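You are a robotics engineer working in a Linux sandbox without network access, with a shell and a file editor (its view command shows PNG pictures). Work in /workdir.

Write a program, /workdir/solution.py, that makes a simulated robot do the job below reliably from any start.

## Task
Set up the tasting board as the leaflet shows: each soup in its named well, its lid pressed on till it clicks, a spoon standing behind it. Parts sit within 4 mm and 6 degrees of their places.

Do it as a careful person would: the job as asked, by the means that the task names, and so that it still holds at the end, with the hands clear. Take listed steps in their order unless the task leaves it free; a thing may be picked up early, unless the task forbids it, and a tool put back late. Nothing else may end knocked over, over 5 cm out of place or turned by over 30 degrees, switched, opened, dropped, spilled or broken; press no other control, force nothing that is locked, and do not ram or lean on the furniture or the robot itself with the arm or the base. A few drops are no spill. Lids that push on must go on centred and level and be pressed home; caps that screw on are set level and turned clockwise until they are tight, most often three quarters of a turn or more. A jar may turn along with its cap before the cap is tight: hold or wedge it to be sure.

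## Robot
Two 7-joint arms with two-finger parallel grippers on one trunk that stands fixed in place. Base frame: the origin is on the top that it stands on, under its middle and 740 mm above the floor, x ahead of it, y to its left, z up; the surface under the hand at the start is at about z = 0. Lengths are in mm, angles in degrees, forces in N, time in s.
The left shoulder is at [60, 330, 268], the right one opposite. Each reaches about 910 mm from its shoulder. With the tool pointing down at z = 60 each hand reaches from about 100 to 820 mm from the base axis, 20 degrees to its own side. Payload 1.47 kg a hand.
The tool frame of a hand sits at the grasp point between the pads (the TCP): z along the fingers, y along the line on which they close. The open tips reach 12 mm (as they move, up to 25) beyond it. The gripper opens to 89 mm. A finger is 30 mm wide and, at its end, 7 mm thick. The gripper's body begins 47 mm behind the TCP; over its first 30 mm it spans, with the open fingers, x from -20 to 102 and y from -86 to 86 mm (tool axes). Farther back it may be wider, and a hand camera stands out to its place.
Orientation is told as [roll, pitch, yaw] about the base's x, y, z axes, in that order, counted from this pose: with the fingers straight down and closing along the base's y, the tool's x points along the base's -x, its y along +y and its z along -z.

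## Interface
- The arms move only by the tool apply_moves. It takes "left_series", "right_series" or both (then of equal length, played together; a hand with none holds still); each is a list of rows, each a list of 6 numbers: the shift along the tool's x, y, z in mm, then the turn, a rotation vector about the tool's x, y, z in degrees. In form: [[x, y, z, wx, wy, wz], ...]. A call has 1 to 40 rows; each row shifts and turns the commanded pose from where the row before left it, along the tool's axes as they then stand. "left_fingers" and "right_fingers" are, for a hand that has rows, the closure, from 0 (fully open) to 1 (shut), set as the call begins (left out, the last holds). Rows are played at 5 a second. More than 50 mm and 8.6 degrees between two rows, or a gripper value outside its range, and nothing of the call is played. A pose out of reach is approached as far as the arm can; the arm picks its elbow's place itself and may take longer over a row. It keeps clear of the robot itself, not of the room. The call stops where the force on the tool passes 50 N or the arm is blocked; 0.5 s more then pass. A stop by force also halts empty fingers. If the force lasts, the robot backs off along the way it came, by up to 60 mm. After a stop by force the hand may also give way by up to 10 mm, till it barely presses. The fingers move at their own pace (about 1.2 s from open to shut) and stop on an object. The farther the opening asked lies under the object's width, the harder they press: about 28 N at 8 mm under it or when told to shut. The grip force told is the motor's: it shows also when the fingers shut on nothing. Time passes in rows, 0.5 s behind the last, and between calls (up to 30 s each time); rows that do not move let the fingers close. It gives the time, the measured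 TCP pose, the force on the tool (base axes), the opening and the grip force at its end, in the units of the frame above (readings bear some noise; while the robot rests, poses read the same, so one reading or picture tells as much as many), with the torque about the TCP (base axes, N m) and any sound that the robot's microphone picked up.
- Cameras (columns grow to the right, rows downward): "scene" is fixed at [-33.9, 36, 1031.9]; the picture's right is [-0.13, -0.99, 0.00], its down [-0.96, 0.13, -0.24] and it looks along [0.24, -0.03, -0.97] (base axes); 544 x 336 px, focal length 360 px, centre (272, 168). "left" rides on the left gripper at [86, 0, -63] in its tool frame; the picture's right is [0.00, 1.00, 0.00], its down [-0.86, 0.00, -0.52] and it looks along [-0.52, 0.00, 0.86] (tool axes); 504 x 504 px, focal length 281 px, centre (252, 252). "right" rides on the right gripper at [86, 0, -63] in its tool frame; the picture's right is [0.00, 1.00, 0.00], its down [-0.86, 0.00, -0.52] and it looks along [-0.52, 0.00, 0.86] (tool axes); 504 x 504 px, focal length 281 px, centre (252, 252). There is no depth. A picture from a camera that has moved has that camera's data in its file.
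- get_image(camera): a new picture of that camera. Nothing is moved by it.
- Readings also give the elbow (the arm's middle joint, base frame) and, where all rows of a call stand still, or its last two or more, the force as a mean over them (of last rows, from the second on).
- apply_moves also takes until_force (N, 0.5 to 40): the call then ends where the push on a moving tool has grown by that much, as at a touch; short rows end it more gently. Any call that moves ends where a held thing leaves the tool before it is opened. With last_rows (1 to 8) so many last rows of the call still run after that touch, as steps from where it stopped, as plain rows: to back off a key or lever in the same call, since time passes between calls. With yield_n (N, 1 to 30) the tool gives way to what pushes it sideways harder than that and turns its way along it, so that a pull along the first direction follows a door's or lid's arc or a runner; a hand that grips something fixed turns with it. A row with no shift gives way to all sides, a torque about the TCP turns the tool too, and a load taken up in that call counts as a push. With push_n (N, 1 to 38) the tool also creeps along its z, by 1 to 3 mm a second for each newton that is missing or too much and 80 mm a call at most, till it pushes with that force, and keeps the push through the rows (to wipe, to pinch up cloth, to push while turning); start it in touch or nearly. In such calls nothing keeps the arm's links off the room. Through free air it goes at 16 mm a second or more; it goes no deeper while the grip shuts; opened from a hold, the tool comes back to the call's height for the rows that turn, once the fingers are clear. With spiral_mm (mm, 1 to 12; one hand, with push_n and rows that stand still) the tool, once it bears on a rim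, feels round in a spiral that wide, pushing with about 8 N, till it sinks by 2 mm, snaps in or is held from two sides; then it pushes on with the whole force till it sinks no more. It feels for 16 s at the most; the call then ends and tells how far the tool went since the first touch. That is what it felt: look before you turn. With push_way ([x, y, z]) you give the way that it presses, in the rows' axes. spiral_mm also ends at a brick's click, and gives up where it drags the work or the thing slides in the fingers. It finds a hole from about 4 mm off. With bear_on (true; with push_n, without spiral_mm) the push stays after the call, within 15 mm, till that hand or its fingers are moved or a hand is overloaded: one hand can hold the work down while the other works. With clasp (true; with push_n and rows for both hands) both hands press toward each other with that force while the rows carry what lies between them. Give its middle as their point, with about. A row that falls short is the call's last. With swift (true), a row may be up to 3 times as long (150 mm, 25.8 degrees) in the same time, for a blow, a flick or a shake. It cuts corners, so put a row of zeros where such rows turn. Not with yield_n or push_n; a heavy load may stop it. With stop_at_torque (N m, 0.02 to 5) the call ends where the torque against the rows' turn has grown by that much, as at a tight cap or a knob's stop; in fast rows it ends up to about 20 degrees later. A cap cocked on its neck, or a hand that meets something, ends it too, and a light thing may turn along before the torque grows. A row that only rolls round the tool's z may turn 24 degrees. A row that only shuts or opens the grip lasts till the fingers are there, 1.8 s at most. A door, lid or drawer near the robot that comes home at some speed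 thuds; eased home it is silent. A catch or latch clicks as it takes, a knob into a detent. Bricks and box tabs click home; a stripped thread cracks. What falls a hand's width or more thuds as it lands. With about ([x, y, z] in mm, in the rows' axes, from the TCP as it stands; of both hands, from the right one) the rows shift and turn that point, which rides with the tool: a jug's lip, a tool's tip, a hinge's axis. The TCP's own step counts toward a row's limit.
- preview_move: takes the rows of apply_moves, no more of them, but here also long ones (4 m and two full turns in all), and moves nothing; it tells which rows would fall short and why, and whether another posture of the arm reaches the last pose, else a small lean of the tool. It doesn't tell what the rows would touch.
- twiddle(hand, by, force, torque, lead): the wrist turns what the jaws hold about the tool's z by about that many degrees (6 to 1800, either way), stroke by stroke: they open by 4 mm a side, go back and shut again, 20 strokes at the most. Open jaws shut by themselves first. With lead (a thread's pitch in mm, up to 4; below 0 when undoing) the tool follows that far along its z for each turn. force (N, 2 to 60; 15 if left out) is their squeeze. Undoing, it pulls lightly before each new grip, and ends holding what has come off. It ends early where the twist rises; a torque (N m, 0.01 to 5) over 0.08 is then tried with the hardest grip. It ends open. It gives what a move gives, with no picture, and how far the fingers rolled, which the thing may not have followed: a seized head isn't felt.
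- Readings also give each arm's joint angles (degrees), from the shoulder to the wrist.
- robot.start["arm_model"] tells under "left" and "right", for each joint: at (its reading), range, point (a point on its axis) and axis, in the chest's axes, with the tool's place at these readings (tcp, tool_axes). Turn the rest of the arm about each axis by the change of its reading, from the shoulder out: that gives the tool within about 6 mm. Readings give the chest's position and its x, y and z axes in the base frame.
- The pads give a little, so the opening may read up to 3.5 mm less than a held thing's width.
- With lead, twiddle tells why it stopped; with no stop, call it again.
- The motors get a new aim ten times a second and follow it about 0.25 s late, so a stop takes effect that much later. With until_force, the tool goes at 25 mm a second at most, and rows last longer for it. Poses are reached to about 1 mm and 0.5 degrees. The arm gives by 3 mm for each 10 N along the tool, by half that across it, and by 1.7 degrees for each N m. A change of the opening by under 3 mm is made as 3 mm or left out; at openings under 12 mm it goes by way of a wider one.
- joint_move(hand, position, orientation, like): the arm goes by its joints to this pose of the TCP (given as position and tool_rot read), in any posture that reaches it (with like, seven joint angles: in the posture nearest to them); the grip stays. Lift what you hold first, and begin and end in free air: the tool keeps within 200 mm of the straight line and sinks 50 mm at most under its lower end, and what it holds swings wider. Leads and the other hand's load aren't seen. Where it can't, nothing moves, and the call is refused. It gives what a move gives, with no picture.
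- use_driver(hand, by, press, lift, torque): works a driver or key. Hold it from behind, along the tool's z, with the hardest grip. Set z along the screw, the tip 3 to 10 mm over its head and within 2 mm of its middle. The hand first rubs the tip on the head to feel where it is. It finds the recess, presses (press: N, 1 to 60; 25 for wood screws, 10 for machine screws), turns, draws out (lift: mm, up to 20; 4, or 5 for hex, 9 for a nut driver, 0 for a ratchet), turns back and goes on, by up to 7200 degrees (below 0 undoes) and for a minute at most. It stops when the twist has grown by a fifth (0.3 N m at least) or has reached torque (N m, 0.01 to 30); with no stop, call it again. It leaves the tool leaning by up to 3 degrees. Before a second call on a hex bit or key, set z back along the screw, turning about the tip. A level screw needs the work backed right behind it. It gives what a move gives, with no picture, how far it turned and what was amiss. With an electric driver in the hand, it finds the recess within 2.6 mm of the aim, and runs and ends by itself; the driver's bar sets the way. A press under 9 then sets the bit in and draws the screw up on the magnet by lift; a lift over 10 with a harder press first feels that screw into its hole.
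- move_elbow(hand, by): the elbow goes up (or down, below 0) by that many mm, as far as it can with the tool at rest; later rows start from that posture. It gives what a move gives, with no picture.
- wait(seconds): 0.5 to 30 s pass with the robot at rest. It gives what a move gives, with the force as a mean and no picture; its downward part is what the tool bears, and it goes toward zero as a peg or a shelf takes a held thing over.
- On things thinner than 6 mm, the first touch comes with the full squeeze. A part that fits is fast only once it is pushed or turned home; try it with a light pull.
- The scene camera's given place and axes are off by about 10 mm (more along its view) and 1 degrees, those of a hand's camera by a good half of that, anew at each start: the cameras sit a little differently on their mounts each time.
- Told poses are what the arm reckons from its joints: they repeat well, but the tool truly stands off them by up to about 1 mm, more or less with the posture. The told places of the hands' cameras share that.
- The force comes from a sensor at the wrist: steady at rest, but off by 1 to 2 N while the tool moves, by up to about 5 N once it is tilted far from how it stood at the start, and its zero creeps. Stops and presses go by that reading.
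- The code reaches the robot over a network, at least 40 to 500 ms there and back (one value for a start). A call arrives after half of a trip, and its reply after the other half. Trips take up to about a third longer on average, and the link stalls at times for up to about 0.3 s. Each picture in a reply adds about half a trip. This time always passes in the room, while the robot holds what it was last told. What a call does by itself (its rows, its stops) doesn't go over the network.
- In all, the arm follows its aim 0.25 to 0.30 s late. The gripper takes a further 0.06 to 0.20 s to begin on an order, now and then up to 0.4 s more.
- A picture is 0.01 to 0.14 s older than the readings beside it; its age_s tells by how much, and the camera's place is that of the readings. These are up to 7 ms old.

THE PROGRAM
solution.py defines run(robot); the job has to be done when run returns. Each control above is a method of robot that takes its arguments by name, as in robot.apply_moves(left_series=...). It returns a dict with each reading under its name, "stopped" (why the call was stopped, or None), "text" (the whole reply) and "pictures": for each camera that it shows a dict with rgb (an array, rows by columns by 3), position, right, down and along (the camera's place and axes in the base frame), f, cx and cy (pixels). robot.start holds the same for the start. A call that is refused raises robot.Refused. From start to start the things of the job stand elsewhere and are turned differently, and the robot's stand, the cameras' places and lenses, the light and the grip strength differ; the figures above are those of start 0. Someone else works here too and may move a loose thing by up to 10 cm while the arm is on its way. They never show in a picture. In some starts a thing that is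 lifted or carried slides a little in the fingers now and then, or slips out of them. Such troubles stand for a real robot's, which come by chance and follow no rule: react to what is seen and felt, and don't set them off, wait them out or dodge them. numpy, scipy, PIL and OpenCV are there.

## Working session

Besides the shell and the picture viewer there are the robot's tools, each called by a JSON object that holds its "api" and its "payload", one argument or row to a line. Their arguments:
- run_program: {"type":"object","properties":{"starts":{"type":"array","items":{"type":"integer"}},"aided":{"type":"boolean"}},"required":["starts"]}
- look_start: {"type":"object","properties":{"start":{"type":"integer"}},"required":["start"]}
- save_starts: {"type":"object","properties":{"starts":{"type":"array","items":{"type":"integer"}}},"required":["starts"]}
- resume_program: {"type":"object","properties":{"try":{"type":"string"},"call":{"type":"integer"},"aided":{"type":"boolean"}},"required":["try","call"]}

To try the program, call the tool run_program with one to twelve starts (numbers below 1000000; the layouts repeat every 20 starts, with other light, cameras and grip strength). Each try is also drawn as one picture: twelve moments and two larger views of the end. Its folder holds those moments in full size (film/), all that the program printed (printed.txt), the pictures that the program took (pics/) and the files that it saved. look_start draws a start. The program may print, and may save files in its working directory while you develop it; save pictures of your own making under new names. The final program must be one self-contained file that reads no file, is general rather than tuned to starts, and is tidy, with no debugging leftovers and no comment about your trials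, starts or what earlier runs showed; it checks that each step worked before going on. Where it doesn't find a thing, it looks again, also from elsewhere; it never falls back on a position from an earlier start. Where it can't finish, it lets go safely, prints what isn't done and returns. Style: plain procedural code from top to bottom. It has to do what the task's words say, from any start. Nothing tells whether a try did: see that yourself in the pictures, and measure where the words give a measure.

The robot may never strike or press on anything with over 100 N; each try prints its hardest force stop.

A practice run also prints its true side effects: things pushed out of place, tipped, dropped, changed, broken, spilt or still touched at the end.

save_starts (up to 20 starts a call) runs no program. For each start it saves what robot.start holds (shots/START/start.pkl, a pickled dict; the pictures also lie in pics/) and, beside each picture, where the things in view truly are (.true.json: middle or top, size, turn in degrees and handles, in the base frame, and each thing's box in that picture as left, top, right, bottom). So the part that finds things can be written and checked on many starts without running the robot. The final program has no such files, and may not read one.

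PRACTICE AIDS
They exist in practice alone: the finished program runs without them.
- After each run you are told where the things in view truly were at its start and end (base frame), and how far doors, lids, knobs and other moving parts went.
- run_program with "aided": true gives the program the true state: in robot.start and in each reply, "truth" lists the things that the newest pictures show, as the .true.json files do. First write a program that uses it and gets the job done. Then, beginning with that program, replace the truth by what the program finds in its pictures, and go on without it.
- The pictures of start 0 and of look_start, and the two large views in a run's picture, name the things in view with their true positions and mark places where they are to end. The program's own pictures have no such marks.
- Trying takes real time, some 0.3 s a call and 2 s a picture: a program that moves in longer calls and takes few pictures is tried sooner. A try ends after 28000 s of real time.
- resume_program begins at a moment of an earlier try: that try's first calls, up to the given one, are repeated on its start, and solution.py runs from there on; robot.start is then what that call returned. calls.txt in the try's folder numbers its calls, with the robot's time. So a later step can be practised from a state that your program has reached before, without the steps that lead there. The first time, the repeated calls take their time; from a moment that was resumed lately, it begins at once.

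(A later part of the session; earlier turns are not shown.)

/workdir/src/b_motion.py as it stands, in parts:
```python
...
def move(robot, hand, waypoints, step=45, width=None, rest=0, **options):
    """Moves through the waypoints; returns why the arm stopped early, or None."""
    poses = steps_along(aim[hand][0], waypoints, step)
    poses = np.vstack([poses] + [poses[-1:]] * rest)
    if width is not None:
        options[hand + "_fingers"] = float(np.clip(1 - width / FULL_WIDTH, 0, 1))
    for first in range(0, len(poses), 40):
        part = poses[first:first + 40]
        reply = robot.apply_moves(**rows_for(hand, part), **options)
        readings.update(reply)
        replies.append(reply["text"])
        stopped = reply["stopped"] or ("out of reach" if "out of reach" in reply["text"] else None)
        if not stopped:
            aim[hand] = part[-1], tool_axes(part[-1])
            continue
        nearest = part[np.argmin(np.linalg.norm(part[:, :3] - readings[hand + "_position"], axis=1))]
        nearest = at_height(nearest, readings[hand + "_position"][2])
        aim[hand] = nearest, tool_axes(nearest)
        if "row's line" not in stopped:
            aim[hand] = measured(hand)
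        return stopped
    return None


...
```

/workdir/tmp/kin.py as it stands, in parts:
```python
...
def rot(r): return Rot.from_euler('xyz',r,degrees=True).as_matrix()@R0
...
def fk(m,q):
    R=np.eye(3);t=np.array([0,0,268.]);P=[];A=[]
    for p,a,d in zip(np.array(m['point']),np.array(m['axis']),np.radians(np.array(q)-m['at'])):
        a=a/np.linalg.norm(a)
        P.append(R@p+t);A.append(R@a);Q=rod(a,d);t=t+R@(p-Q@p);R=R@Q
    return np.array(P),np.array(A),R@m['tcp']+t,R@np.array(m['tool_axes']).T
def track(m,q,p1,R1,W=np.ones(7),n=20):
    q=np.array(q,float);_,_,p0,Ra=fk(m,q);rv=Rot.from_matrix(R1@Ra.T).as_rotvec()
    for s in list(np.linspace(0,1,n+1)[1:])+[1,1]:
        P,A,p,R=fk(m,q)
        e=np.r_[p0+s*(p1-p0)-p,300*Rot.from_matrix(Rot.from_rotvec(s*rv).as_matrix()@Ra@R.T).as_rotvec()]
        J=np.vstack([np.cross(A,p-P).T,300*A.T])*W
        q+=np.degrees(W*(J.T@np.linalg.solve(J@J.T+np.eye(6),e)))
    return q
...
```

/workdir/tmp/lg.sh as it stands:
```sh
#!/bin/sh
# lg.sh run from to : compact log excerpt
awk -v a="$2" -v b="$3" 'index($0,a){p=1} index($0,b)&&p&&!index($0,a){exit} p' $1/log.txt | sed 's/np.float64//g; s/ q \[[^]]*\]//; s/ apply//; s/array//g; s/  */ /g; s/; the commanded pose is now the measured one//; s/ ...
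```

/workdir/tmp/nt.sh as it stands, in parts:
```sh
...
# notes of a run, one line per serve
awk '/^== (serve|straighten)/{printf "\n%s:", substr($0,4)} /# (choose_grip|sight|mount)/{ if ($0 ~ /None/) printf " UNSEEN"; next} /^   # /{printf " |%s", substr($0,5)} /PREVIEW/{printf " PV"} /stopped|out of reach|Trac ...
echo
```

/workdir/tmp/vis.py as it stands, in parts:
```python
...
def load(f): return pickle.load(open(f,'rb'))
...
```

```bash
cd /workdir && for s in 3 9 10 13 17 6; do echo "### $s"; awk '/^== serve spoon/{p=1} /^== straighten/{p=0} p' runs/015_start$s/log.txt | awk '/^== set_spoon/{printf "\n"; q=1} /^== serve/{q=0} q&&/PIC/{sub(/.*PIC/,""); n=split($0,a,"|"); for(i=1;i<=n;i++) if (a[i]~/spoon/) printf "%s;", a[i]} q&&/# tip/{printf " %s", $0}' | sed 's/  */ /g; s/spoon//g' | cut -c1-260; done; python3 - <<'E'
import json,glob
f=sorted(glob.glob('/workdir/shots/0/**/*.true.json',recursive=True))
for g in f:
    for t in json.load(open(g)) if isinstance(json.load(open(g)),list) else json.load(open(g)).get('things',[]):
        if 'tasting spoon' in t['name']: print(t); break
E
```

```text
### 3

  d[0.9, -0.4, -22.7] z[23.0, 114.0] yaw-91.0 tilt0; # tip [-1.3 0.1 -3.8] 1.0 hole [9. 1.7] 1.0  d[0.5, -1.0, -78.6] z[9.0, 101.0] yaw-91.0 tilt2;
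  d[0.8, -1.4, -24.6] z[23.0, 114.0] yaw-91.0 tilt0; # tip [-1.3 -0.1 -1.9] 1.0 hole [9.2 1.7] 1.0  d[0.8, -0.1, -81.0] z[8.0, 101.0] yaw-91.0 tilt4;
  d[0.6, -0.3, -25.2] z[23.0, 114.0] yaw-91.0 tilt0; # tip [-2.7 0.1 -1.3] 1.0 hole [9.2 3.8] 1.0  d[0.6, -0.4, -81.0] z[9.0, 101.0] yaw-91.0 tilt3;
  d[0.1, -0.8, -26.7] z[23.0, 114.0] yaw-91.0 tilt0; # tip [-2.4 -0. -0.2] 1.0 hole [8.9 2.1] 1.0  d[0.4, -0.6, -26.6] z[23.0, 114.0] yaw-91.0 tilt0; # tip [ 0.2 -0. -0.1] 1.0 hole [ 9.4 -0.8] 1.0  d[-0.4, 0.1, -82.9] z[9.0, 101.0] yaw-91.0 tilt3;
### 9

  d[0.1, 1.3, -27.0] z[23.0, 114.0] yaw-90.0 tilt0; # tip [-2.2 0.4 0.2] 1.0 hole [8.2 2.1] 1.0  d[0.4, 1.3, -82.7] z[9.0, 101.0] yaw-90.0 tilt3;
  d[-0.5, 0.7, -28.5] z[23.0, 114.0] yaw-90.0 tilt1; # tip [-3.1 0. 0.4] 1.0 hole [8.2 2.6] 1.0  d[-3.0, -5.5, -85.9] z[8.0, 101.0] yaw-90.0 tilt8;
  d[-0.1, 0.6, -28.1] z[23.0, 114.0] yaw-90.0 tilt0; # tip [-1.6 0. 0. ] 1.0 hole [8.3 1.8] 1.0  d[-0.4, 1.2, -28.0] z[23.0, 114.0] yaw-90.0 tilt1; # tip [-0.3 0. -0.1] 1.0 hole [9.1 0.8] 1.0  d[0.0, 3.5, -83.0] z[8.0, 101.0] yaw-90.0 tilt7;
  d[0.0, 2.0, -26.9] z[23.0, 114.0] yaw-90.0 tilt1; # tip [-1.6 -0.3 0.3] 1.0 hole [8. 1.8] 1.0  d[0.5, 0.7, -83.1] z[9.0, 100.0] yaw-90.0 tilt1;
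### 10

  d[0.5, -1.2, -27.2] z[23.0, 114.0] yaw-89.0 tilt0; # tip [-2. -0.4 0.8] 1.0 hole [9.6 2.1] 1.0  d[6.3, -0.5, -83.9] z[8.0, 101.0] yaw-89.0 tilt7;
  d[-0.1, -1.1, -27.5] z[23.0, 114.0] yaw-90.0 tilt1; # tip [-1.5 0.2 0.6] 1.0 hole [8.7 2.4] 1.0  d[1.3, -2.3, -84.0] z[9.0, 100.0] yaw-89.0 tilt0;
  d[0.4, -0.9, -27.3] z[23.0, 114.0] yaw-89.0 tilt1; # tip [-2.5 -0.5 0.1] 1.0 hole [8.9 2.5] 1.0  d[-3.4, -1.2, -83.6] z[8.0, 101.0] yaw-89.0 tilt7;
  d[0.6, -1.7, -28.4] z[23.0, 114.0] yaw-89.0 tilt1; # tip [-2.3 -0.1 0.8] 1.0 hole [8.5 1.9] 1.0  d[0.1, -1.1, -84.5] z[9.0, 101.0] yaw-89.0 tilt3;
### 13

  d[0.8, 0.1, -27.2] z[23.0, 114.0] yaw-90.0 tilt0; # tip [-1.5 0.6 1.5] 0.85 hole [ 9.1 -1. ] 1.0  d[0.7, 0.3, -83.1] z[9.0, 101.0] yaw-90.0 tilt3;
  d[-0.5, 0.4, -25.8] z[23.0, 114.0] yaw-90.0 tilt1; # tip [-1.1 -0.2 0.3] 1.0 hole [7.6 1.4] 1.0  d[-2.1, -1.2, -81.6] z[9.0, 100.0] yaw-90.0 tilt1;
  d[0.1, -1.0, -26.6] z[23.0, 114.0] yaw-90.0 tilt1; # tip [-2.4 0.5 -0.3] 1.0 hole [7.9 2.2] 1.0  d[-0.8, -1.8, -82.5] z[9.0, 100.0] yaw-90.0 tilt1;
  d[-0.8, -0.1, -26.6] z[23.0, 114.0] yaw-90.0 tilt0; # tip [-1.7 0.7 0.1] 1.0 hole [6.9 2. ] 1.0  d[-0.5, 0.0, -26.3] z[23.0, 114.0] yaw-90.0 tilt1; # tip [-0.6 -0. -0.3] 1.0 hole [8.2 0.6] 1.0  d[0.1, -0.2, -83.4] z[9.0, 101.0] yaw-90.0 tilt3;
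### 17

  d[-0.3, 1.9, -25.7] z[23.0, 114.0] yaw-91.0 tilt1; # tip [-1.6 -0.3 -0.2] 1.0 hole [8.9 1.3] 1.0  d[0.2, 1.8, -25.6] z[23.0, 115.0] yaw-91.0 tilt1; # tip [-0.9 -0. -0.1] 1.0 hole [8.7 0.1] 1.0  d[0.3, 1.6, -81.7] z[8.0, 101.0] yaw-91.0 tilt4;
  d[-0.4, 2.0, -25.9] z[23.0, 114.0] yaw-90.0 tilt0; # tip [-1.5 0.3 0.4] 1.0 hole [8.9 1.2] 1.0  d[-2.4, 1.3, -82.1] z[9.0, 101.0] yaw-90.0 tilt3;
  d[0.1, 1.2, -25.9] z[23.0, 114.0] yaw-91.0 tilt1; # tip [-1.7 -0.1 -0.2] 1.0 hole [9.4 1.5] 1.0  d[0.9, -0.1, -82.0] z[9.0, 101.0] yaw-91.0 tilt1;
  d[0.4, 0.5, -26.8] z[23.0, 114.0] yaw-90.0 tilt1; # tip [-1.8 -1. 1.6] 1.0 hole [9.4 1.9] 1.0  d[-5.7, 1.1, -82.8] z[8.0, 101.0] yaw-90.0 tilt7;
### 6

  d[-0.5, 0.1, -26.0] z[23.0, 114.0] yaw-89.0 tilt0; # tip [-1.1 0.3 -0.1] 1.0 hole [9.3 1.2] 1.0  d[0.8, -6.0, -81.9] z[8.0, 101.0] yaw-90.0 tilt7;
  d[-0.3, -1.2, -27.1] z[23.0, 114.0] yaw-90.0 tilt0; # tip [-2. -0.2 0.1] 1.0 hole [9.4 1.9] 1.0  d[-0.4, -6.1, -83.9] z[8.0, 101.0] yaw-90.0 tilt4;
  d[-0.1, -0.7, -26.7] z[23.0, 114.0] yaw-90.0 tilt0; # tip [-1.6 -0.1 -0.2] 1.0 hole [8.6 2.4] 1.0  d[-0.4, -0.3, -82.8] z[9.0, 101.0] yaw-90.0 tilt2;
  d[0.2, -0.1, -26.7] z[23.0, 114.0] yaw-90.0 tilt0; # tip [-1.7 0. -0.1] 1.0 hole [8.7 2. ] 1.0  d[-0.5, 1.2, -83.2] z[9.0, 101.0] yaw-90.0 tilt4;
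{'name': 'tasting spoon', 'centre': [403.0, -268.0, 52.0], 'size': [19.0, 6.0, 91.0], 'yaw': -96.0, 'tilt': 0, 'foot_top_z': [6.0, 97.0]}
{'name': 'tasting spoon', 'centre': [403.0, -268.0, 52.0], 'size': [19.0, 6.0, 91.0], 'yaw': -96.0, 'tilt': 0, 'foot_top_z': [6.0, 97.0], 'box': [220, 164, 238, 186]}
{'name': 'tasting spoon', 'centre': [403.0, -268.0, 52.0], 'size': [19.0, 6.0, 91.0], 'yaw': -96.0, 'tilt': 0, 'foot_top_z': [6.0, 97.0], 'box': [351, 86, 360, 98]}
```

```bash
cd /workdir && sh tmp/lg.sh runs/015_start10 "== straighten -40" "== straighten -120" 190 | head -40
```

```text
== straighten -40
343 r {'right': 0.48} [432.0, -46.8, 151.0] [0.0, 0.0, 0.2] F [-0.5, 0.0, 0.1] w 46.0 t 514.0 
344 r PIC spoon d[-18.0, 0.8, -96.0] z[8.0, 101.0] yaw-89.0 tilt7
 # lean [ -2.4 0.4 -72.4 0. 0. ] [-8. 3.1 0. ]
345 r {'right': 0.59} [414.5, -46.3, 131.4] [0.0, -0.2, -89.8] F [-0.6, -0.3, -0.1] w 35.9 t 518.3 
346 r {'until_force': 3} [416.4, -46.2, 105.8] [0.0, -0.2, -89.8] F [-0.6, -0.1, 0.1] w 35.9 t 520.2 
347 r {'until_force': 3} [416.5, -46.4, 96.5] [-0.1, -0.1, -89.8] F [-0.2, -0.2, 0.2] w 35.9 t 521.5 
348 r {'right': 0.81} [416.6, -46.5, 96.6] [-0.1, -0.1, -89.8] F [-0.1, -0.1, 0.2] w 16.9 t 522.9 
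349 r {'right': 0.9} [416.6, -46.5, 96.5] [-0.1, -0.1, -89.9] F [-0.3, -0.3, 0.2] w 8.1 t 525.2 
350 r {'right': 0.59} [416.6, -46.5, 96.5] [-0.1, -0.1, -89.9] F [-0.2, -0.2, 0.1] w 35.9 t 526.7 
351 r [416.3, -46.3, 151.6] [0.0, -0.1, -89.9] F [-0.2, 0.0, 0.1] w 35.9 t 528.2 
352 r {'right': 0.48} [432.6, -46.6, 150.7] [0.1, 0.2, -0.1] F [-1.0, 0.0, -0.4] w 46.0 t 531.9 
353 r PIC spoon d[-18.6, 1.6, -95.7] z[8.0, 101.0] yaw-90.0 tilt7
 # lean [ -2.3 -0.1 -72.4 0. 0. ] [-8.2 3.8 0. ]
354 r {'right': 0.48} [415.5, -47.3, 131.6] [0.0, 0.2, -0.2] F [-0.4, -0.4, 0.3] w 46.0 t 533.4 
355 r {'until_force': 3} [416.5, -46.5, 105.6] [0.1, 0.2, -0.1] F [-0.7, 0.3, 0.2] w 46.0 t 535.4 
356 r {'until_force': 3} [416.5, -46.2, 96.0] [0.1, 0.2, -0.1] F [-0.4, 0.0, 0.1] w 46.0 t 536.7 
357 r {'right': 0.67} [416.5, -46.2, 96.0] [0.1, 0.2, -0.1] F [-0.3, -0.1, -0.2] w 29.1 t 538.0 
358 r {'right': 0.76} [416.5, -46.2, 96.0] [0.1, 0.2, -0.1] F [-0.6, 0.0, -0.2] w 21.3 t 540.3 
359 r {'right': 0.48} [416.5, -46.2, 96.0] [0.1, 0.2, -0.1] F [-0.4, 0.0, 0.0] w 46.0 t 542.0 
360 r [416.6, -46.5, 151.6] [0.1, 0.2, -0.1] F [-0.4, -0.1, 0.4] w 46.0 t 543.5 
361 r {'right': 0.48} [432.7, -46.6, 151.2] [0.1, 0.2, -0.1] F [-0.4, 0.0, -0.2] w 46.0 t 544.4 
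362 r PIC spoon d[-18.7, 0.6, -96.2] z[9.0, 100.0] yaw-89.0 tilt7
 # lean [ -2.2 -0.1 -72.4 0. 0. ] [-8.1 2.5 0. ]
363 r {'right': 0.59} [415.7, -46.3, 132.6] [0.1, -0.2, -89.8] F [-0.7, 0.1, -0.2] w 35.9 t 548.7 
364 r {'until_force': 3} [416.3, -47.8, 107.0] [0.0, -0.3, -89.8] F [-0.6, 0.1, 0.2] w 35.9 t 550.6 
365 r {'until_force': 3} [416.0, -46.1, 96.3] [0.0, -0.3, -89.8] F [-0.6, 0.1, 0.1] w 35.9 t 552.0 
366 r {'right': 0.81} [416.2, -46.1, 96.4] [0.0, -0.3, -89.8] F [-0.5, 0.0, 0.0] w 17.2 t 553.3 
367 r {'right': 0.9} [416.2, -46.1, 96.4] [0.0, -0.2, -89.8] F [-0.6, 0.1, 0.2] w 8.1 t 555.4 
368 r {'right': 0.59} [416.2, -46.1, 96.3] [0.0, -0.3, -89.8] F [-0.6, 0.2, 0.1] w 35.9 t 556.9 
369 r [416.5, -46.5, 151.7] [0.0, -0.2, -89.8] F [-0.7, 0.0, -0.1] w 35.9 t 558.4 
370 r {'right': 0.48} [432.4, -46.6, 151.6] [0.1, 0.1, 0.2] F [-0.6, 0.3, 0.3] w 46.0 t 562.1 
371 r PIC spoon d[-18.4, 1.6, -96.6] z[8.0, 101.0] yaw-90.0 tilt7
 # lean [ -2.3 0.2 -72.4 0. 0. ] [-8.1 3.8 0. ]
372 r {'right': 0.48} [415.1, -47.0, 132.3] [0.0, 0.1, 0.1] F [-0.4, -0.2, 0.3] w 46.0 t 563.7 
373 r {'until_force': 3} [416.7, -46.3, 106.7] [-0.1, 0.1, 0.2] F [-0.1, -0.1, 0.6] w 46.0 t 565.7 
374 r {'until_force': 3} [416.2, -46.1, 96.6] [0.0, 0.1, 0.1] F [-0.3, -0.1, 0.2] w 46.0 t 567.0 
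375 r {'right': 0.67} [416.2, -46.1, 96.7] [0.0, 0.1, 0.1] F [-0.3, -0.1, 0.3] w 29.1 t 568.3 
376 r {'right': 0.76} [416.2, -46.1, 96.7] [0.0, 0.1, 0.1] F [-0.2, 0.0, 0.3] w 21.3 t 570.4 
377 r {'right': 0.48} [416.2, -46.1, 96.7] [0.0, 0.1, 0.1] F [-0.3, 0.0, 0.3] w 46.0 t 571.7 
```

```bash
cd /workdir && awk '/^== serve cup -40/{p=1} /^== serve lid 120/{p=0} p' runs/015_start17/log.txt | sed 's/np.float64//g; s/ apply//; s/array//g; s/  */ /g; s/_fingers//; s/ F \[[^]]*\]//' | cut -c1-230 | head -70; cat tmp/kin.py | head -60
```

```text
== serve cup -40
== fetch cup -40
 # choose_grip cup -> ('left', ([177. , 97.8, 44.2, 0. , 0. ]), ([177. , 97.8, 50.2, 0. , 90. ]), ([367.1, -47.2, 59.2, 0. , 90. ])) cpu 0.2
65 l {'left': 0.21} [176.8, 98.3, 105.3] [0.0, 0.1, 90.1] w 70.0 q [42, -34, 24, 167, 19, 46, -40] t 89.6 
66 l PIC 
 # sight cup -40 -> None cpu 0.14
== fetch cup -40
 # choose_grip cup -> ('left', ([127. , 120.8, 44.2, 0. , 0. ]), ([127. , 120.8, 50.2, 0. , 135. ]), ([367.1, -47.2, 59.2, 0. , 120. ])) cpu 0.17
68 l {'left': 0.21} [127.0, 121.5, 105.6] [0.0, -0.1, 135.2] w 70.0 q [44, -51, 35, 173, 32, 57, 4] t 94.9 
69 l PIC 
 # sight cup -40 -> None cpu 0.16
== fetch cup -40
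 # choose_grip cup -> ('left', ([ 92. , 137.8, 44.2, 0. , 0. ]), ([ 92. , 137.8, 50.2, 0. , 210. ]), ([367.1, -47.2, 59.2, 0. , 120. ])) cpu 0.15
71 l {'left': 0.21} [92.4, 138.2, 105.1] [-0.1, 0.1, -150.0] w 70.0 q [54, -61, 35, 177, 34, 64, 86] t 101.5 
72 l PIC corn d[-0.4, -2.2, -82.1] z[0.0, 45.0] yaw52.0 tilt0
 # sight cup -40 -> [ 92.1 137.5 45.4 0. 0. ] cpu 0.21
73 l [92.9, 137.8, 86.5] [-0.1, 0.0, -150.1] w 70.0 q [63, -53, 26, 180, 25, 53, 93] t 103.6 
74 l PIC corn d[-0.9, -1.8, -63.5] z[0.0, 45.0] yaw52.0 tilt0
 # sight cup -40 -> [ 91.8 137.5 45. 0. 0. ] cpu 0.25
75 l {'until_force': 4} [92.4, 137.3, 61.2] [-0.1, 0.0, -150.1] w 70.0 q [101, -47, -34, 181, -35, 46, 132] t 106.3 
76 l {'until_force': 4} [91.6, 137.6, 51.5] [-0.1, 0.0, -150.1] w 70.0 q [105, -45, -41, 181, -41, 44, 136] t 107.5 
77 l {'left': 0.48} [91.6, 137.8, 51.4] [0.0, 0.0, -150.1] w 50.8 q [104, -45, -40, 181, -41, 44, 135] t 109.6 
== deliver left cup -40
79 l [91.1, 137.5, 82.7] [0.0, 0.0, -150.1] w 50.8 q [105, -55, -36, 179, -35, 56, 134] t 111.8 
80 l [368.7, -46.2, 97.7] [0.0, 0.0, 119.9] w 50.8 q [164, -38, -107, 120, -45, 56, 22] t 116.9 
81 l PIC corn d[-0.7, 0.2, -28.7] z[46.0, 91.0] yaw-38.0 tilt0
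 # held cup [-0.6 -0.3 -0. ] -0.16 0.73
 # mark [1.3 0.1 1. 0. 0. ] 1.0
== set_cup left -40
82 l [369.4, -47.3, 84.7] [0.0, 0.0, 119.9] w 50.8 q [166, -39, -109, 120, -47, 55, 23] t 118.2 
83 l {'until_force': 3} [368.3, -47.2, 64.6] [0.0, 0.0, 119.9] w 50.8 q [168, -41, -112, 121, -49, 53, 24] t 119.7 
84 l {'until_force': 3} [368.9, -47.7, 60.5] [0.0, 0.0, 119.9] w 50.8 q [168, -41, -113, 121, -50, 53, 25] t 120.9 ['TOUCH']
 # seat [ 0.5 -0.1 -0.2 -0. -0.1]
85 l {'left': 0.28} [368.9, -47.7, 60.4] [0.0, 0.0, 119.9] w 64.3 q [168, -41, -113, 121, -50, 53, 25] t 122.1 
86 l [368.7, -47.5, 115.9] [0.0, 0.1, 119.9] w 64.3 q [163, -37, -104, 119, -44, 58, 21] t 123.5 
87 l PIC corn d[-0.7, 0.5, -83.9] z[9.0, 54.0] yaw-37.0 tilt0
 # cup [0.5 0.1 0.2 0. 0. ] 0.81
== serve cup -120
== fetch cup -120
 # choose_grip cup -> ('left', ([130.1, 223.5, 44.2, 0. , 0. ]), ([130.1, 223.5, 50.2, -24. , 90. ]), ([ 366.3, -127.2, 59.2, -24. , 90. ])) cpu 0.05
89 l {'left': 0.21} [268.0, 223.5, 149.8] [-0.3, -23.5, 90.2] w 70.4 q [101, -48, -52, 154, -44, 90, -10] t 127.5 ['the left forearm leant on something, up to 22 N', 'stopped in row 12 (left hand): the arm was blocked (forearm on 
== fetch cup -120
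 # choose_grip cup -> ('left', ([130.1, 223.5, 44.2, 0. , 0. ]), ([130.1, 223.5, 50.2, -16. , 120. ]), ([ 366.3, -127.2, 59.2, -16. , 120. ])) cpu 0.05
91 l {'left': 0.21} [270.0, 222.2, 150.4] [-0.2, -21.4, 98.6] w 70.4 q [94, -44, -50, 153, -40, 85, -8] t 130.1 ['the left forearm leant on something, up to 54 N', 'hardest press of base, trunk or arm so far: 53 N', 'stopped in ro
== fetch cup -120
 # choose_grip cup -> ('left', ([130.1, 223.5, 44.2, 0. , 0. ]), ([130.1, 223.5, 50.2, -24. , 120. ]), ([ 366.3, -127.2, 59.2, -24. , 120. ])) cpu 0.05
93 l {'left': 0.21} [204.0, 224.0, 150.3] [-0.7, -24.0, 120.1] w 70.4 q [85, -43, -38, 158, -25, 85, 9] t 133.4 ['the left forearm leant on something, up to 55 N', 'hardest press of base, trunk or arm so far: 53 N', 'stopped in ro
== fetch cup -120
 # choose_grip cup -> ('left', ([130.1, 223.5, 44.2, 0. , 0. ]), ([130.1, 223.5, 50.2, -24. , 150. ]), ([ 366.3, -127.2, 59.2, -24. , 120. ])) cpu 0.05
95 l {'left': 0.21} [207.6, 222.3, 151.5] [-0.5, -23.7, 150.1] w 70.4 q [74, -40, -38, 157, -17, 81, 24] t 137.8 ['the left forearm leant on something, up to 294 N', 'hardest press of base, trunk or arm so far: 281 N', 'stopped in
== fetch cup -120
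96 l PREVIEW left hand would fall short: row 6, 7 (row 6: joint 1 at its end (1 is at the shoulder); short by 64.0 mm and 6.0 degrees; another posture of the arm r
97 l PREVIEW left hand would fall short: row 9, 10 (row 9: joint 1 at its end (1 is at the shoulder); short by 74.0 mm and 0.0 degrees; another posture of the arm 
 # choose_grip cup -> ('left', ([130.1, 223.5, 44.2, 0. , 0. ]), ([130.1, 223.5, 50.2, -24. , 90. ]), ([ 366.3, -127.2, 59.2, -24. , 90. ])) cpu 0.06
99 l {'left': 0.21} [131.2, 223.8, 105.1] [0.0, -24.0, 89.9] w 70.4 q [92, -47, -24, 172, -23, 78, -2] t 143.2 ['hardest press of base, trunk or arm so far: 281 N']
100 l PIC black d[-1.2, 0.2, -82.1] z[0.0, 45.0] yaw-91.0 tilt0
 # sight cup -120 -> [129.5 224. 45.3 0. 0. ] cpu 0.21
101 l [129.2, 224.2, 85.9] [0.0, -24.0, 89.9] w 70.4 q [92, -44, -26, 174, -24, 73, -2] t 145.6 ['hardest press of base, trunk or arm so far: 281 N']
102 l PIC black d[0.8, -0.2, -62.9] z[0.0, 45.0] yaw-91.0 tilt0
 # sight cup -120 -> [129.3 223.8 45.5 0. 0. ] cpu 0.21
103 l {'until_force': 4} [129.7, 223.5, 61.7] [0.0, -24.1, 89.9] w 70.4 q [92, -38, -28, 176, -26, 66, -1] t 147.5 ['hardest press of base, trunk or arm so far: 281 N']
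104 l {'until_force': 4} [128.9, 223.7, 51.4] [0.0, -24.1, 89.8] w 70.4 q [92, -35, -29, 176, -27, 62, 0] t 148.7 ['hardest press of base, trunk or arm so far: 281 N']
105 l {'left': 0.48} [129.2, 223.8, 51.5] [0.0, -24.0, 89.8] w 50.4 q [92, -35, -29, 176, -27, 62, -1] t 150.6 ['hardest press of base, trunk or arm so far: 281 N']
== deliver left cup -120
107 l [129.1, 223.8, 81.5] [0.0, -24.0, 89.8] w 50.4 q [92, -43, -26, 174, -24, 72, -1] t 153.1 ['hardest press of base, trunk or arm so far: 281 N']
108 l [365.8, -127.8, 96.8] [0.0, -24.1, 89.8] w 50.4 q [81, 44, -29, 80, 6, 81, -36] t 159.7 ['hardest press of base, trunk or arm so far: 281 N']
109 l PIC black d[0.2, -1.2, -27.8] z[46.0, 91.0] yaw-91.0 tilt0
 # held cup [-0.1 -0.5 -0.2] -0.14 0.9
 # mark [ 2. -0.3 0.7 0. 0. ] 1.0
== set_cup left -120
import numpy as np,pickle,re,sys
from scipy.spatial.transform import Rotation as Rot
R0=np.diag([-1.,1,-1])
def rot(r): return Rot.from_euler('xyz',r,degrees=True).as_matrix()@R0
def rod(a,t):
    K=np.array([[0,-a[2],a[1]],[a[2],0,-a[0]],[-a[1],a[0],0]]);return np.eye(3)+np.sin(t)*K+(1-np.cos(t))*K@K
def fk(m,q):
    R=np.eye(3);t=np.array([0,0,268.]);P=[];A=[]
    for p,a,d in zip(np.array(m['point']),np.array(m['axis']),np.radians(np.array(q)-m['at'])):
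        a=a/np.linalg.norm(a)
        P.append(R@p+t);A.append(R@a);Q=rod(a,d);t=t+R@(p-Q@p);R=R@Q
    return np.array(P),np.array(A),R@m['tcp']+t,R@np.array(m['tool_axes']).T
def track(m,q,p1,R1,W=np.ones(7),n=20):
    q=np.array(q,float);_,_,p0,Ra=fk(m,q);rv=Rot.from_matrix(R1@Ra.T).as_rotvec()
    for s in list(np.linspace(0,1,n+1)[1:])+[1,1]:
        P,A,p,R=fk(m,q)
        e=np.r_[p0+s*(p1-p0)-p,300*Rot.from_matrix(Rot.from_rotvec(s*rv).as_matrix()@Ra@R.T).as_rotvec()]
        J=np.vstack([np.cross(A,p-P).T,300*A.T])*W
        q+=np.degrees(W*(J.T@np.linalg.solve(J@J.T+np.eye(6),e)))
    return q
if __name__=='__main__':
    s=pickle.load(open('shots/1/start.pkl','rb'))
    np.set_printoptions(precision=0,suppress=True)
    for h in ('left','right'):
        m=s['arm_model'][h];q=np.array(m['at'])
        for l in open('runs/005_start1/printed.txt').read().split('\n')+['reset']+open('runs/006_start1/printed.txt').read().split('\n'):
            if l=='reset':q=np.array(m['at'])
            if not l.startswith(h+' ['):continue
            L=[eval(x) for x in re.findall(r'\[[-0-9., ]+\]',l)]
            q1=np.array(L[4],float)
            if np.abs(q1-q).max()>12:
                qq=track(m,q,np.array(L[1]),rot(L[2]));print(h,L[0],q1,qq-q1)
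            q=q1
```

```bash
cd /workdir && ls runs/015_start17 | grep -v pkl; sed -n '70,76p' runs/015_start17/calls.txt | cut -c1-400; python3 - <<'E'
import pickle
s=pickle.load(open('/workdir/shots/0/start.pkl','rb'))
print(s['arm_model']['left']);print(s['arm_model']['right']);print(s['left_elbow'])
E
```

```text
calls.txt
film
film.png
log.txt
pics
printed.txt
solution.py
70 95.3 s preview_move
71 101.5 s apply_moves
72 101.6 s get_image
73 103.6 s apply_moves
74 103.6 s get_image
75 106.3 s apply_moves
76 107.5 s apply_moves
{'at': [37.27, -14.66, -0.12, 116.01, -0.05, 78.68, -142.88], 'range': [[-175.0, 175.0], [-116.0, 118.0], [-175.0, 175.0], [-3.0, 181.0], [-175.0, 175.0], [-95.0, 178.0], [-175.0, 175.0]], 'point': [[60.0, 330.0, 0.0], [60.0, 330.0, 0.0], [1.0, 374.9, 283.5], [41.5, 344.2, 296.8], [321.2, 132.2, 305.4], [321.2, 132.2, 305.4], [381.8, 86.3, 208.4]], 'axis': [[0.0, 0.0, -1.0], [0.6056, 0.7958, 0.0], [0.2014, -0.1533, -0.9674], [0.604, 0.797, -0.0005], [-0.7813, 0.5923, 0.1967], [0.6042, 0.7968, 0.0004], [0.0002, -0.0006, 1.0]], 'slides': [False, False, False, False, False, False, False], 'tcp': [381.8, 86.4, 58.6], 'tool_axes': [[-1.0, 0.0009, 0.0002], [0.0009, 1.0, 0.0006], [-0.0002, 0.0006, -1.0]]}
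{'at': [74.47, -40.87, -42.4, 124.79, -26.23, 88.02, -139.17], 'range': [[-175.0, 175.0], [-116.0, 118.0], [-175.0, 175.0], [-3.0, 181.0], [-175.0, 175.0], [-95.0, 178.0], [-175.0, 175.0]], 'point': [[60.0, -330.0, 0.0], [60.0, -330.0, 0.0], [8.7, -514.7, 221.6], [50.6, -496.0, 247.0], [333.8, -296.5, 304.6], [333.8, -296.5, 304.6], [391.4, -246.8, 207.6]], 'axis': [[0.0, 0.0, 1.0], [-0.9635, 0.2677, 0.0], [-0.1752, -0.6305, 0.7562], [-0.575, 0.689, 0.4412], [0.7563, 0.6534, -0.0346], [-0.6538, 0.7567, -0.0006], [0.0004, -0.0004, -1.0]], 'slides': [False, False, False, False, False, False, False], 'tcp': [391.5, -246.9, 57.8], 'tool_axes': [[-1.0, 0.0001, -0.0004], [0.0001, 1.0, -0.0004], [0.0004, -0.0004, -1.0]]}
[40.9, 343.9, 564.9]
```

View /workdir/runs/015_start17/film.png

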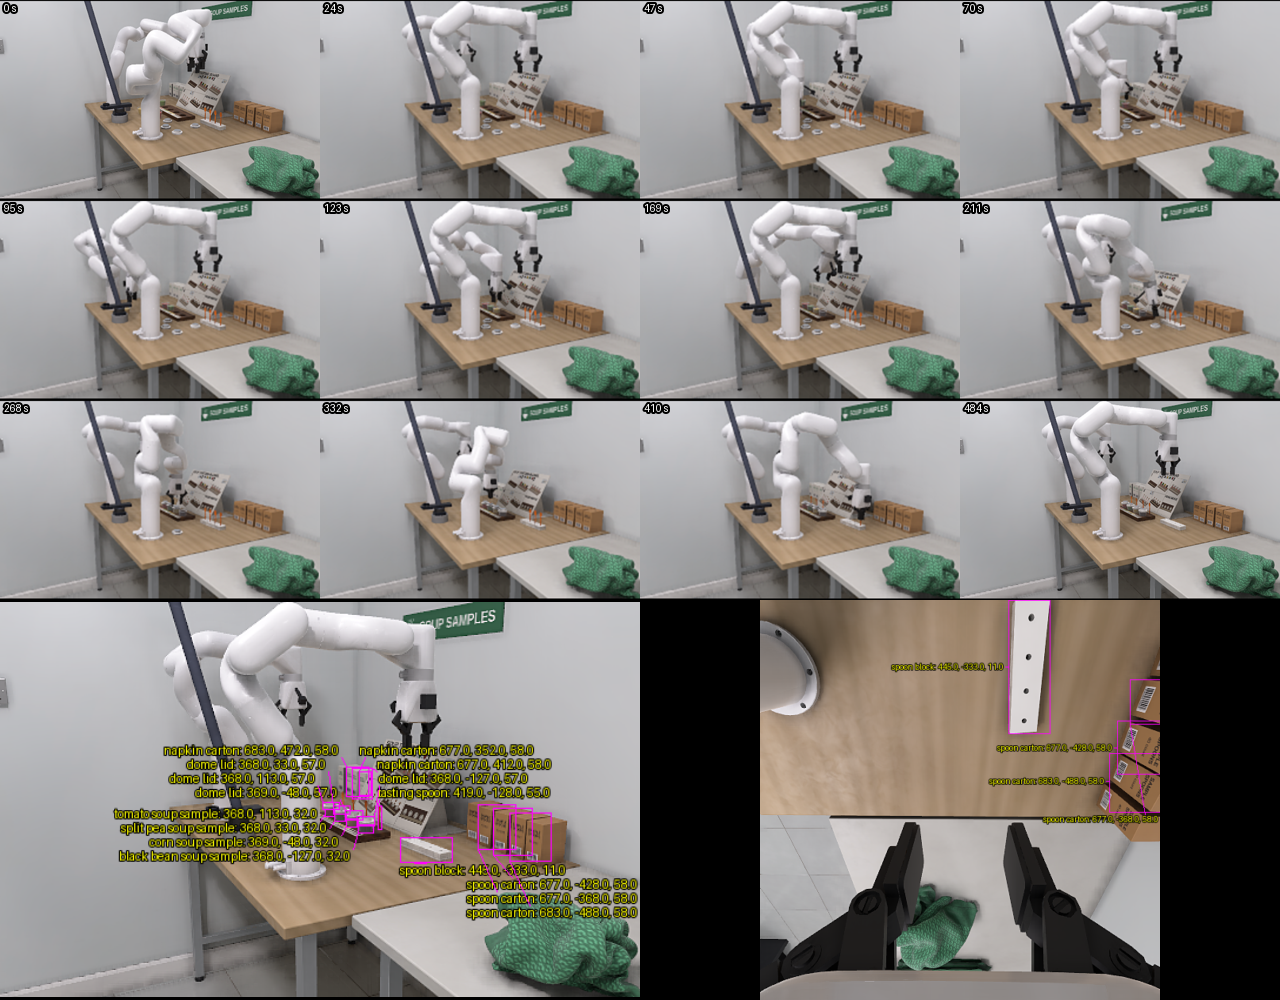

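```bash
cd /workdir && cat > tmp/k2.py <<'E'
import sys;sys.path.insert(0,'tmp')
from kin import *
import glob
np.set_printoptions(precision=0,suppress=True,linewidth=200)
s=pickle.load(open('shots/0/start.pkl','rb'))
def seqs(run,h):
    out=[];tag=''
    for l in open(run+'/log.txt'):
        if l.startswith('=='): tag=l.strip()
        m=re.match(r'(\d+) %s (apply|joint) .*?(\[[^]]*\]) (\[[^]]*\]) F .* q (\[[^]]*\])'%h[0],l)
        if m: out.append((int(m[1]),m[2],np.array(eval(m[3])),eval(m[4]),np.array(eval(m[5]),float),tag))
    return out
if __name__=='__main__':
  for run in ['runs/015_start17']:
    for h in ['left']:
        S=seqs(run,h);m=s['arm_model'][h]
        for a,b in zip(S,S[1:]):
            if b[1]=='apply' and np.abs(a[4]-b[4])[:6].max()>5 and abs((a[3][2]-b[3][2]+180)%360-180)<150:
                q=track(m,a[4],b[2],rot(b[3]))
                print(b[0],b[2],b[4],'err',q-b[4],'elbow',fk(m,b[4])[0][3],fk(m,q)[0][3]-fk(m,b[4])[0][3])
E
python3 tmp/k2.py
```

```text
16 [371.  50. 310.] [  21.  -12.   19.  116.    4.   76. -138.] err [-2. -0.  1. -0.  0.  0. -1.] elbow [ 42. 318. 565.] [-3. -1. -0.]
18 [382.  18. 140.] [  22.    3.   22.  129.   -2.   48. -132.] err [ 0. -0.  0.  0.  0.  0.  0.] elbow [112. 288. 558.] [-0. -0.  0.]
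20 [345.  56. 140.] [ 21.  -8.  23. 140.   4.  47. -56.] err [-0.  0.  0.  0. -0. -0. -0.] elbow [ 59. 308. 565.] [ 2. -1. -0.]
22 [300.  26. 139.] [ 18. -10.  33. 142.   7.  47.  28.] err [-1. -0.  1. -0.  1. -0.  0.] elbow [ 44. 305. 564.] [-1. -1. -0.]
24 [341.  57. 299.] [ 15. -19.  25. 122.   8.  75.   7.] err [ 2.  0. -2.  0. -0. -0.  0.] elbow [  6. 322. 561.] [3. 3. 1.]
26 [380. 196. 300.] [ 20. -26.   2. 130.   1.  76. -68.] err [-1. -0.  0.  0.  0. -0. -0.] elbow [-17. 356. 554.] [-0. -1. -0.]
29 [237. -43. 106.] [ 24.   0.  41. 139.  -1.  41.  35.] err [-2.  1.  2. -0.  0.  0.  0.] elbow [ 82. 282. 561.] [ 3. -1. -0.]
37 [239. -45.  82.] [ 24.   5.  40. 139.  -6.  37.  39.] err [ 0.  0.  0.  0.  0.  0. -0.] elbow [106. 272. 556.] [ 1. -1. -0.]
38 [369. 113.  97.] [ 12.  -5.  24. 146.   3.  38.   3.] err [-2. -0.  1.  0.  1.  0. -0.] elbow [ 77. 304. 564.] [-0. -0. -0.]
44 [367. 112. 113.] [ 12.  -8.  23. 146.   5.  42.   2.] err [ 0.  0.  0. -0. -0. -1.  0.] elbow [ 63. 308. 565.] [ 1. -0. -0.]
47 [410. 243. 105.] [ 10.  -9.   4. 149.   1.  40. -62.] err [-3.  0.  3.  0.  1. -0. -0.] elbow [ 65. 325. 566.] [-0. -2. -0.]
55 [411. 242.  82.] [ 10.  -5.   4. 150.   1.  35. -62.] err [ 0. -0. -0.  0. -0. -0.  0.] elbow [ 86. 322. 564.] [-1.  0.  0.]
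56 [368.  33.  96.] [ 26.   4.  17. 136.  -2.  40. -30.] err [-2.  0.  3.  0. -0. -0.  1.] elbow [117. 285. 557.] [ 1. -1. -0.]
62 [367.  33. 114.] [ 26.   2.  18. 135.  -1.  43. -30.] err [ 0. -0. -0.  0.  0. -0. -0.] elbow [107. 289. 559.] [-1.  0.  0.]
65 [177.  98. 105.] [ 42. -34.  24. 167.  19.  46. -40.] err [ 2.  0. -1.  0. -1. -0.  0.] elbow [-47. 397. 538.] [3. 3. 0.]
68 [127. 122. 106.] [ 44. -51.  35. 173.  32.  57.   4.] err [-0.  0. -0.  0.  0. -0. -0.] elbow [-105.  448.  486.] [ 0. -1.  1.]
71 [ 92. 138. 105.] [ 54. -61.  35. 177.  34.  64.  86.] err [-13.  -9.  14.  -2.  13.   9. -11.] elbow [-103.  503.  448.] [-62. -29. -48.]
73 [ 93. 138.  86.] [ 63. -53.  26. 180.  25.  53.  93.] err [-9. -4. 11. -1. 12.  5. -8.] elbow [-54. 503. 482.] [-41. -11. -18.]
75 [ 92. 137.  61.] [101. -47. -34. 181. -35.  46. 132.] err [-37.   2.  62.   1.  63.  -2. -39.] elbow [124. 506. 500.] [-162.  -28.    8.]
76 [ 92. 138.  52.] [105. -45. -41. 181. -41.  44. 136.] err [-4.  2.  6.  1.  5. -2. -4.] elbow [140. 494. 503.] [-18.  -3.   8.]
79 [ 91. 138.  83.] [105. -55. -36. 179. -35.  56. 134.] err [-0. -0. -0.  0. -1. -0.  0.] elbow [146. 530. 471.] [-0.  0. -0.]
80 [369. -46.  98.] [ 164.  -38. -107.  120.  -45.   56.   22.] err [-1. -4.  2. -0. -4.  3.  2.] elbow [259. 335. 489.] [ 11.   6. -11.]
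86 [369. -48. 116.] [ 163.  -37. -104.  119.  -44.   58.   21.] err [-0. -0. -0.  0.  1.  0. -0.] elbow [253. 336. 494.] [ 1.  1. -1.]
89 [268. 224. 150.] [101. -48. -52. 154. -44.  90. -10.] err [ 4. -4. -3. -1. -3.  3.  2.] elbow [138. 515. 488.] [ 18.   9. -15.]
91 [270. 222. 150.] [ 94. -44. -50. 153. -40.  85.  -8.] err [ 5. -4. -3. -0. -3.  3.  3.] elbow [113. 506. 502.] [ 20.  11. -14.]
93 [204. 224. 150.] [ 85. -43. -38. 158. -25.  85.   9.] err [ 6. -3. -5. -0. -3.  2.  3.] elbow [ 77. 502. 511.] [ 20.  11. -11.]
95 [208. 222. 152.] [ 74. -40. -38. 157. -17.  81.  24.] err [ 3. -2. -2. -0. -1.  1.  2.] elbow [ 48. 489. 519.] [ 7.  9. -6.]
99 [131. 224. 105.] [ 92. -47. -24. 172. -23.  78.  -2.] err [ 2. -1. -3.  0. -2.  1.  2.] elbow [ 88. 511. 503.] [10.  4. -4.]
103 [130. 224.  62.] [ 92. -38. -28. 176. -26.  66.  -1.] err [-0.  1.  0. -0. -0. -1.  0.] elbow [ 90. 473. 527.] [-0. -3.  2.]
107 [129. 224.  82.] [ 92. -43. -26. 174. -24.  72.  -1.] err [-0.  0. -0.  0. -1. -0. -0.] elbow [ 89. 494. 515.] [ 0. -1.  1.]
108 [ 366. -128.   97.] [ 81.  44. -29.  80.   6.  81. -36.] err [ 2.  1. -2. -0.  2. -0. -1.] elbow [122. 100. 447.] [-5. -4. -3.]
114 [ 368. -128.  115.] [ 81.  43. -29.  78.   6.  83. -37.] err [ 1.  0. -1.  0.  1.  0. -0.] elbow [122. 103. 451.] [-2. -2. -2.]
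116 [ 368. -127.  260.] [ 79.  40. -31.  60.   4. 104. -39.] err [-0. -0.  0. -0.  0.  0.  0.] elbow [129. 116. 464.] [0. 1. 2.]
```

```bash
cd /workdir && cat > tmp/k3.py <<'E'
import sys;sys.path.insert(0,'tmp')
from k2 import *
m=s['arm_model']['left']
def pts(q):
    P,A,p,R=fk(m,q);c=P[4]+A[4]*((P[3]-P[4])@A[4]);return P[3],c,A[3]
for b in seqs('runs/015_start17','left'):
    if 68<=b[0]<=107: e,c,a=pts(b[4]);print(b[0],b[2],b[4],e,c,(a*100))
E
python3 tmp/k3.py; grep -E '^(89|91|93|95) l' runs/015_start17/log.txt | sed 's/.* t //' | cut -c1-700; python3 - <<'E'
import json,glob,numpy as np
for k in range(20):
    T={}
    for f in glob.glob(f'/workdir/shots/{k}/**/*.true.json',recursive=True):
        d=json.load(open(f))
        for t in d if isinstance(d,list) else d['things']: T[(t['name'],tuple(t['centre']))]=t
    b=[t['centre'][:2] for t in T.values() if 'tasting board' in t['name']]
    print(k,b,[(int(t['centre'][0]),int(t['centre'][1])) for t in T.values() if 'soup' in t['name']])
E
```

```text
68 [127. 122. 106.] [ 44. -51.  35. 173.  32.  57.   4.] [-105.  448.  486.] [-113.  394.  541.] [83. 34. 45.]
71 [ 92. 138. 105.] [ 54. -61.  35. 177.  34.  64.  86.] [-103.  503.  448.] [-123.  455.  505.] [83. 26. 50.]
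73 [ 93. 138.  86.] [ 63. -53.  26. 180.  25.  53.  93.] [-54. 503. 482.] [-65. 450. 538.] [92. 17. 35.]
75 [ 92. 137.  61.] [101. -47. -34. 181. -35.  46. 132.] [124. 506. 500.] [158. 453. 546.] [ 89.  22. -41.]
76 [ 92. 138.  52.] [105. -45. -41. 181. -41.  44. 136.] [140. 494. 503.] [178. 440. 544.] [ 85.  25. -46.]
77 [ 92. 138.  51.] [104. -45. -40. 181. -41.  44. 135.] [136. 495. 504.] [174. 442. 545.] [ 85.  26. -45.]
79 [ 91. 138.  83.] [105. -55. -36. 179. -35.  56. 134.] [146. 530. 471.] [181. 485. 523.] [ 87.  12. -48.]
80 [369. -46.  98.] [ 164.  -38. -107.  120.  -45.   56.   22.] [259. 335. 489.] [317. 313. 535.] [ 64.  49. -59.]
82 [369. -47.  85.] [ 166.  -39. -109.  120.  -47.   55.   23.] [264. 330. 485.] [323. 307. 529.] [ 63.  49. -60.]
83 [368. -47.  65.] [ 168.  -41. -112.  121.  -49.   53.   24.] [273. 325. 476.] [334. 301. 517.] [ 61.  51. -61.]
84 [369. -48.  60.] [ 168.  -41. -113.  121.  -50.   53.   25.] [273. 326. 476.] [335. 301. 516.] [ 60.  53. -60.]
85 [369. -48.  60.] [ 168.  -41. -113.  121.  -50.   53.   25.] [273. 326. 476.] [335. 301. 516.] [ 60.  53. -60.]
86 [369. -48. 116.] [ 163.  -37. -104.  119.  -44.   58.   21.] [253. 336. 494.] [310. 315. 543.] [ 67.  46. -58.]
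89 [268. 224. 150.] [101. -48. -52. 154. -44.  90. -10.] [138. 515. 488.] [191. 501. 543.] [ 70.  40. -59.]
91 [270. 222. 150.] [ 94. -44. -50. 153. -40.  85.  -8.] [113. 506. 502.] [165. 495. 558.] [ 68.  50. -53.]
93 [204. 224. 150.] [ 85. -43. -38. 158. -25.  85.   9.] [ 77. 502. 511.] [123. 484. 570.] [ 75.  52. -42.]
95 [208. 222. 152.] [ 74. -40. -38. 157. -17.  81.  24.] [ 48. 489. 519.] [ 97. 479. 578.] [ 63.  67. -40.]
99 [131. 224. 105.] [ 92. -47. -24. 172. -23.  78.  -2.] [ 88. 511. 503.] [117. 470. 562.] [ 92.  25. -30.]
101 [129. 224.  86.] [ 92. -44. -26. 174. -24.  73.  -2.] [ 89. 499. 512.] [121. 453. 566.] [ 91.  28. -30.]
103 [130. 224.  62.] [ 92. -38. -28. 176. -26.  66.  -1.] [ 90. 473. 527.] [124. 421. 574.] [ 90.  34. -29.]
104 [129. 224.  51.] [ 92. -35. -29. 176. -27.  62.   0.] [ 90. 459. 534.] [126. 406. 578.] [ 89.  37. -28.]
105 [129. 224.  52.] [ 92. -35. -29. 176. -27.  62.  -1.] [ 90. 459. 534.] [126. 406. 578.] [ 89.  37. -28.]
107 [129. 224.  82.] [ 92. -43. -26. 174. -24.  72.  -1.] [ 89. 494. 515.] [121. 448. 568.] [ 91.  29. -30.]
127.5 ['the left forearm leant on something, up to 22 N', 'stopped in row 12 (left hand): the arm was blocked (forearm on something outside); the commanded pose is now the measured one']
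130.1 ['the left forearm leant on something, up to 54 N', 'hardest press of base, trunk or arm so far: 53 N', 'stopped in row 6 (left hand): the arm was blocked (forearm on something outside); the commanded pose is now the measured one']
133.4 ['the left forearm leant on something, up to 55 N', 'hardest press of base, trunk or arm so far: 53 N', 'stopped in row 10 (left hand): the arm was blocked (forearm on something outside); the commanded pose is now the measured one']
137.8 ['the left forearm leant on something, up to 294 N', 'hardest press of base, trunk or arm so far: 281 N', 'stopped in row 14 (left hand): the arm was blocked (forearm on something outside); the commanded pose is now the measured one']
0 [[319.0, -8.0]] [(446, 288), (230, 331), (131, 73), (147, 239)]
1 [[419.0, -8.0]] [(275, 66), (253, 165), (534, 266), (389, 441)]
2 [[369.0, 42.0]] [(380, 260), (150, 219), (191, 363), (257, 242)]
3 [] [(228, 227), (287, 447), (116, 27), (403, 298)]
4 [[419.0, 42.0]] [(551, 342), (381, 390), (242, 290), (265, 153)]
5 [[369.0, 42.0]] [(269, 285), (447, 307), (422, 444), (280, 382)]
6 [[419.0, 92.0]] [(446, 307), (310, 271), (523, 197)]
7 [[419.0, -8.0]] [(216, 283), (202, -17), (360, 258), (455, 291)]
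8 [[419.0, 92.0]] [(219, 148), (279, 486), (357, 335), (195, 238)]
9 [[419.0, 92.0]] [(250, 74), (501, 487), (372, 348)]
10 [[369.0, -8.0]] [(162, 59), (366, 377), (130, 207), (223, 299)]
11 [[419.0, -8.0]] [(369, 309), (438, 214), (474, 310), (237, 184)]
12 [[369.0, 92.0]] [(299, 397), (254, 312), (258, 87)]
13 [[419.0, 192.0]] [(261, 197), (425, 493), (294, 441)]
14 [[419.0, 92.0]] [(565, 458), (394, 347), (262, 375)]
15 [] [(207, 201), (391, 155), (382, 270), (176, -48)]
16 [[419.0, 92.0]] [(191, 223), (245, 361), (575, 494), (398, 367)]
17 [[369.0, -8.0]] [(238, -45), (411, 242), (178, 95), (130, 224)]
18 [[419.0, -8.0]] [(277, 63), (281, 186), (532, 373)]
19 [[369.0, 42.0]] [(297, 265), (369, 487), (256, 440)]
```

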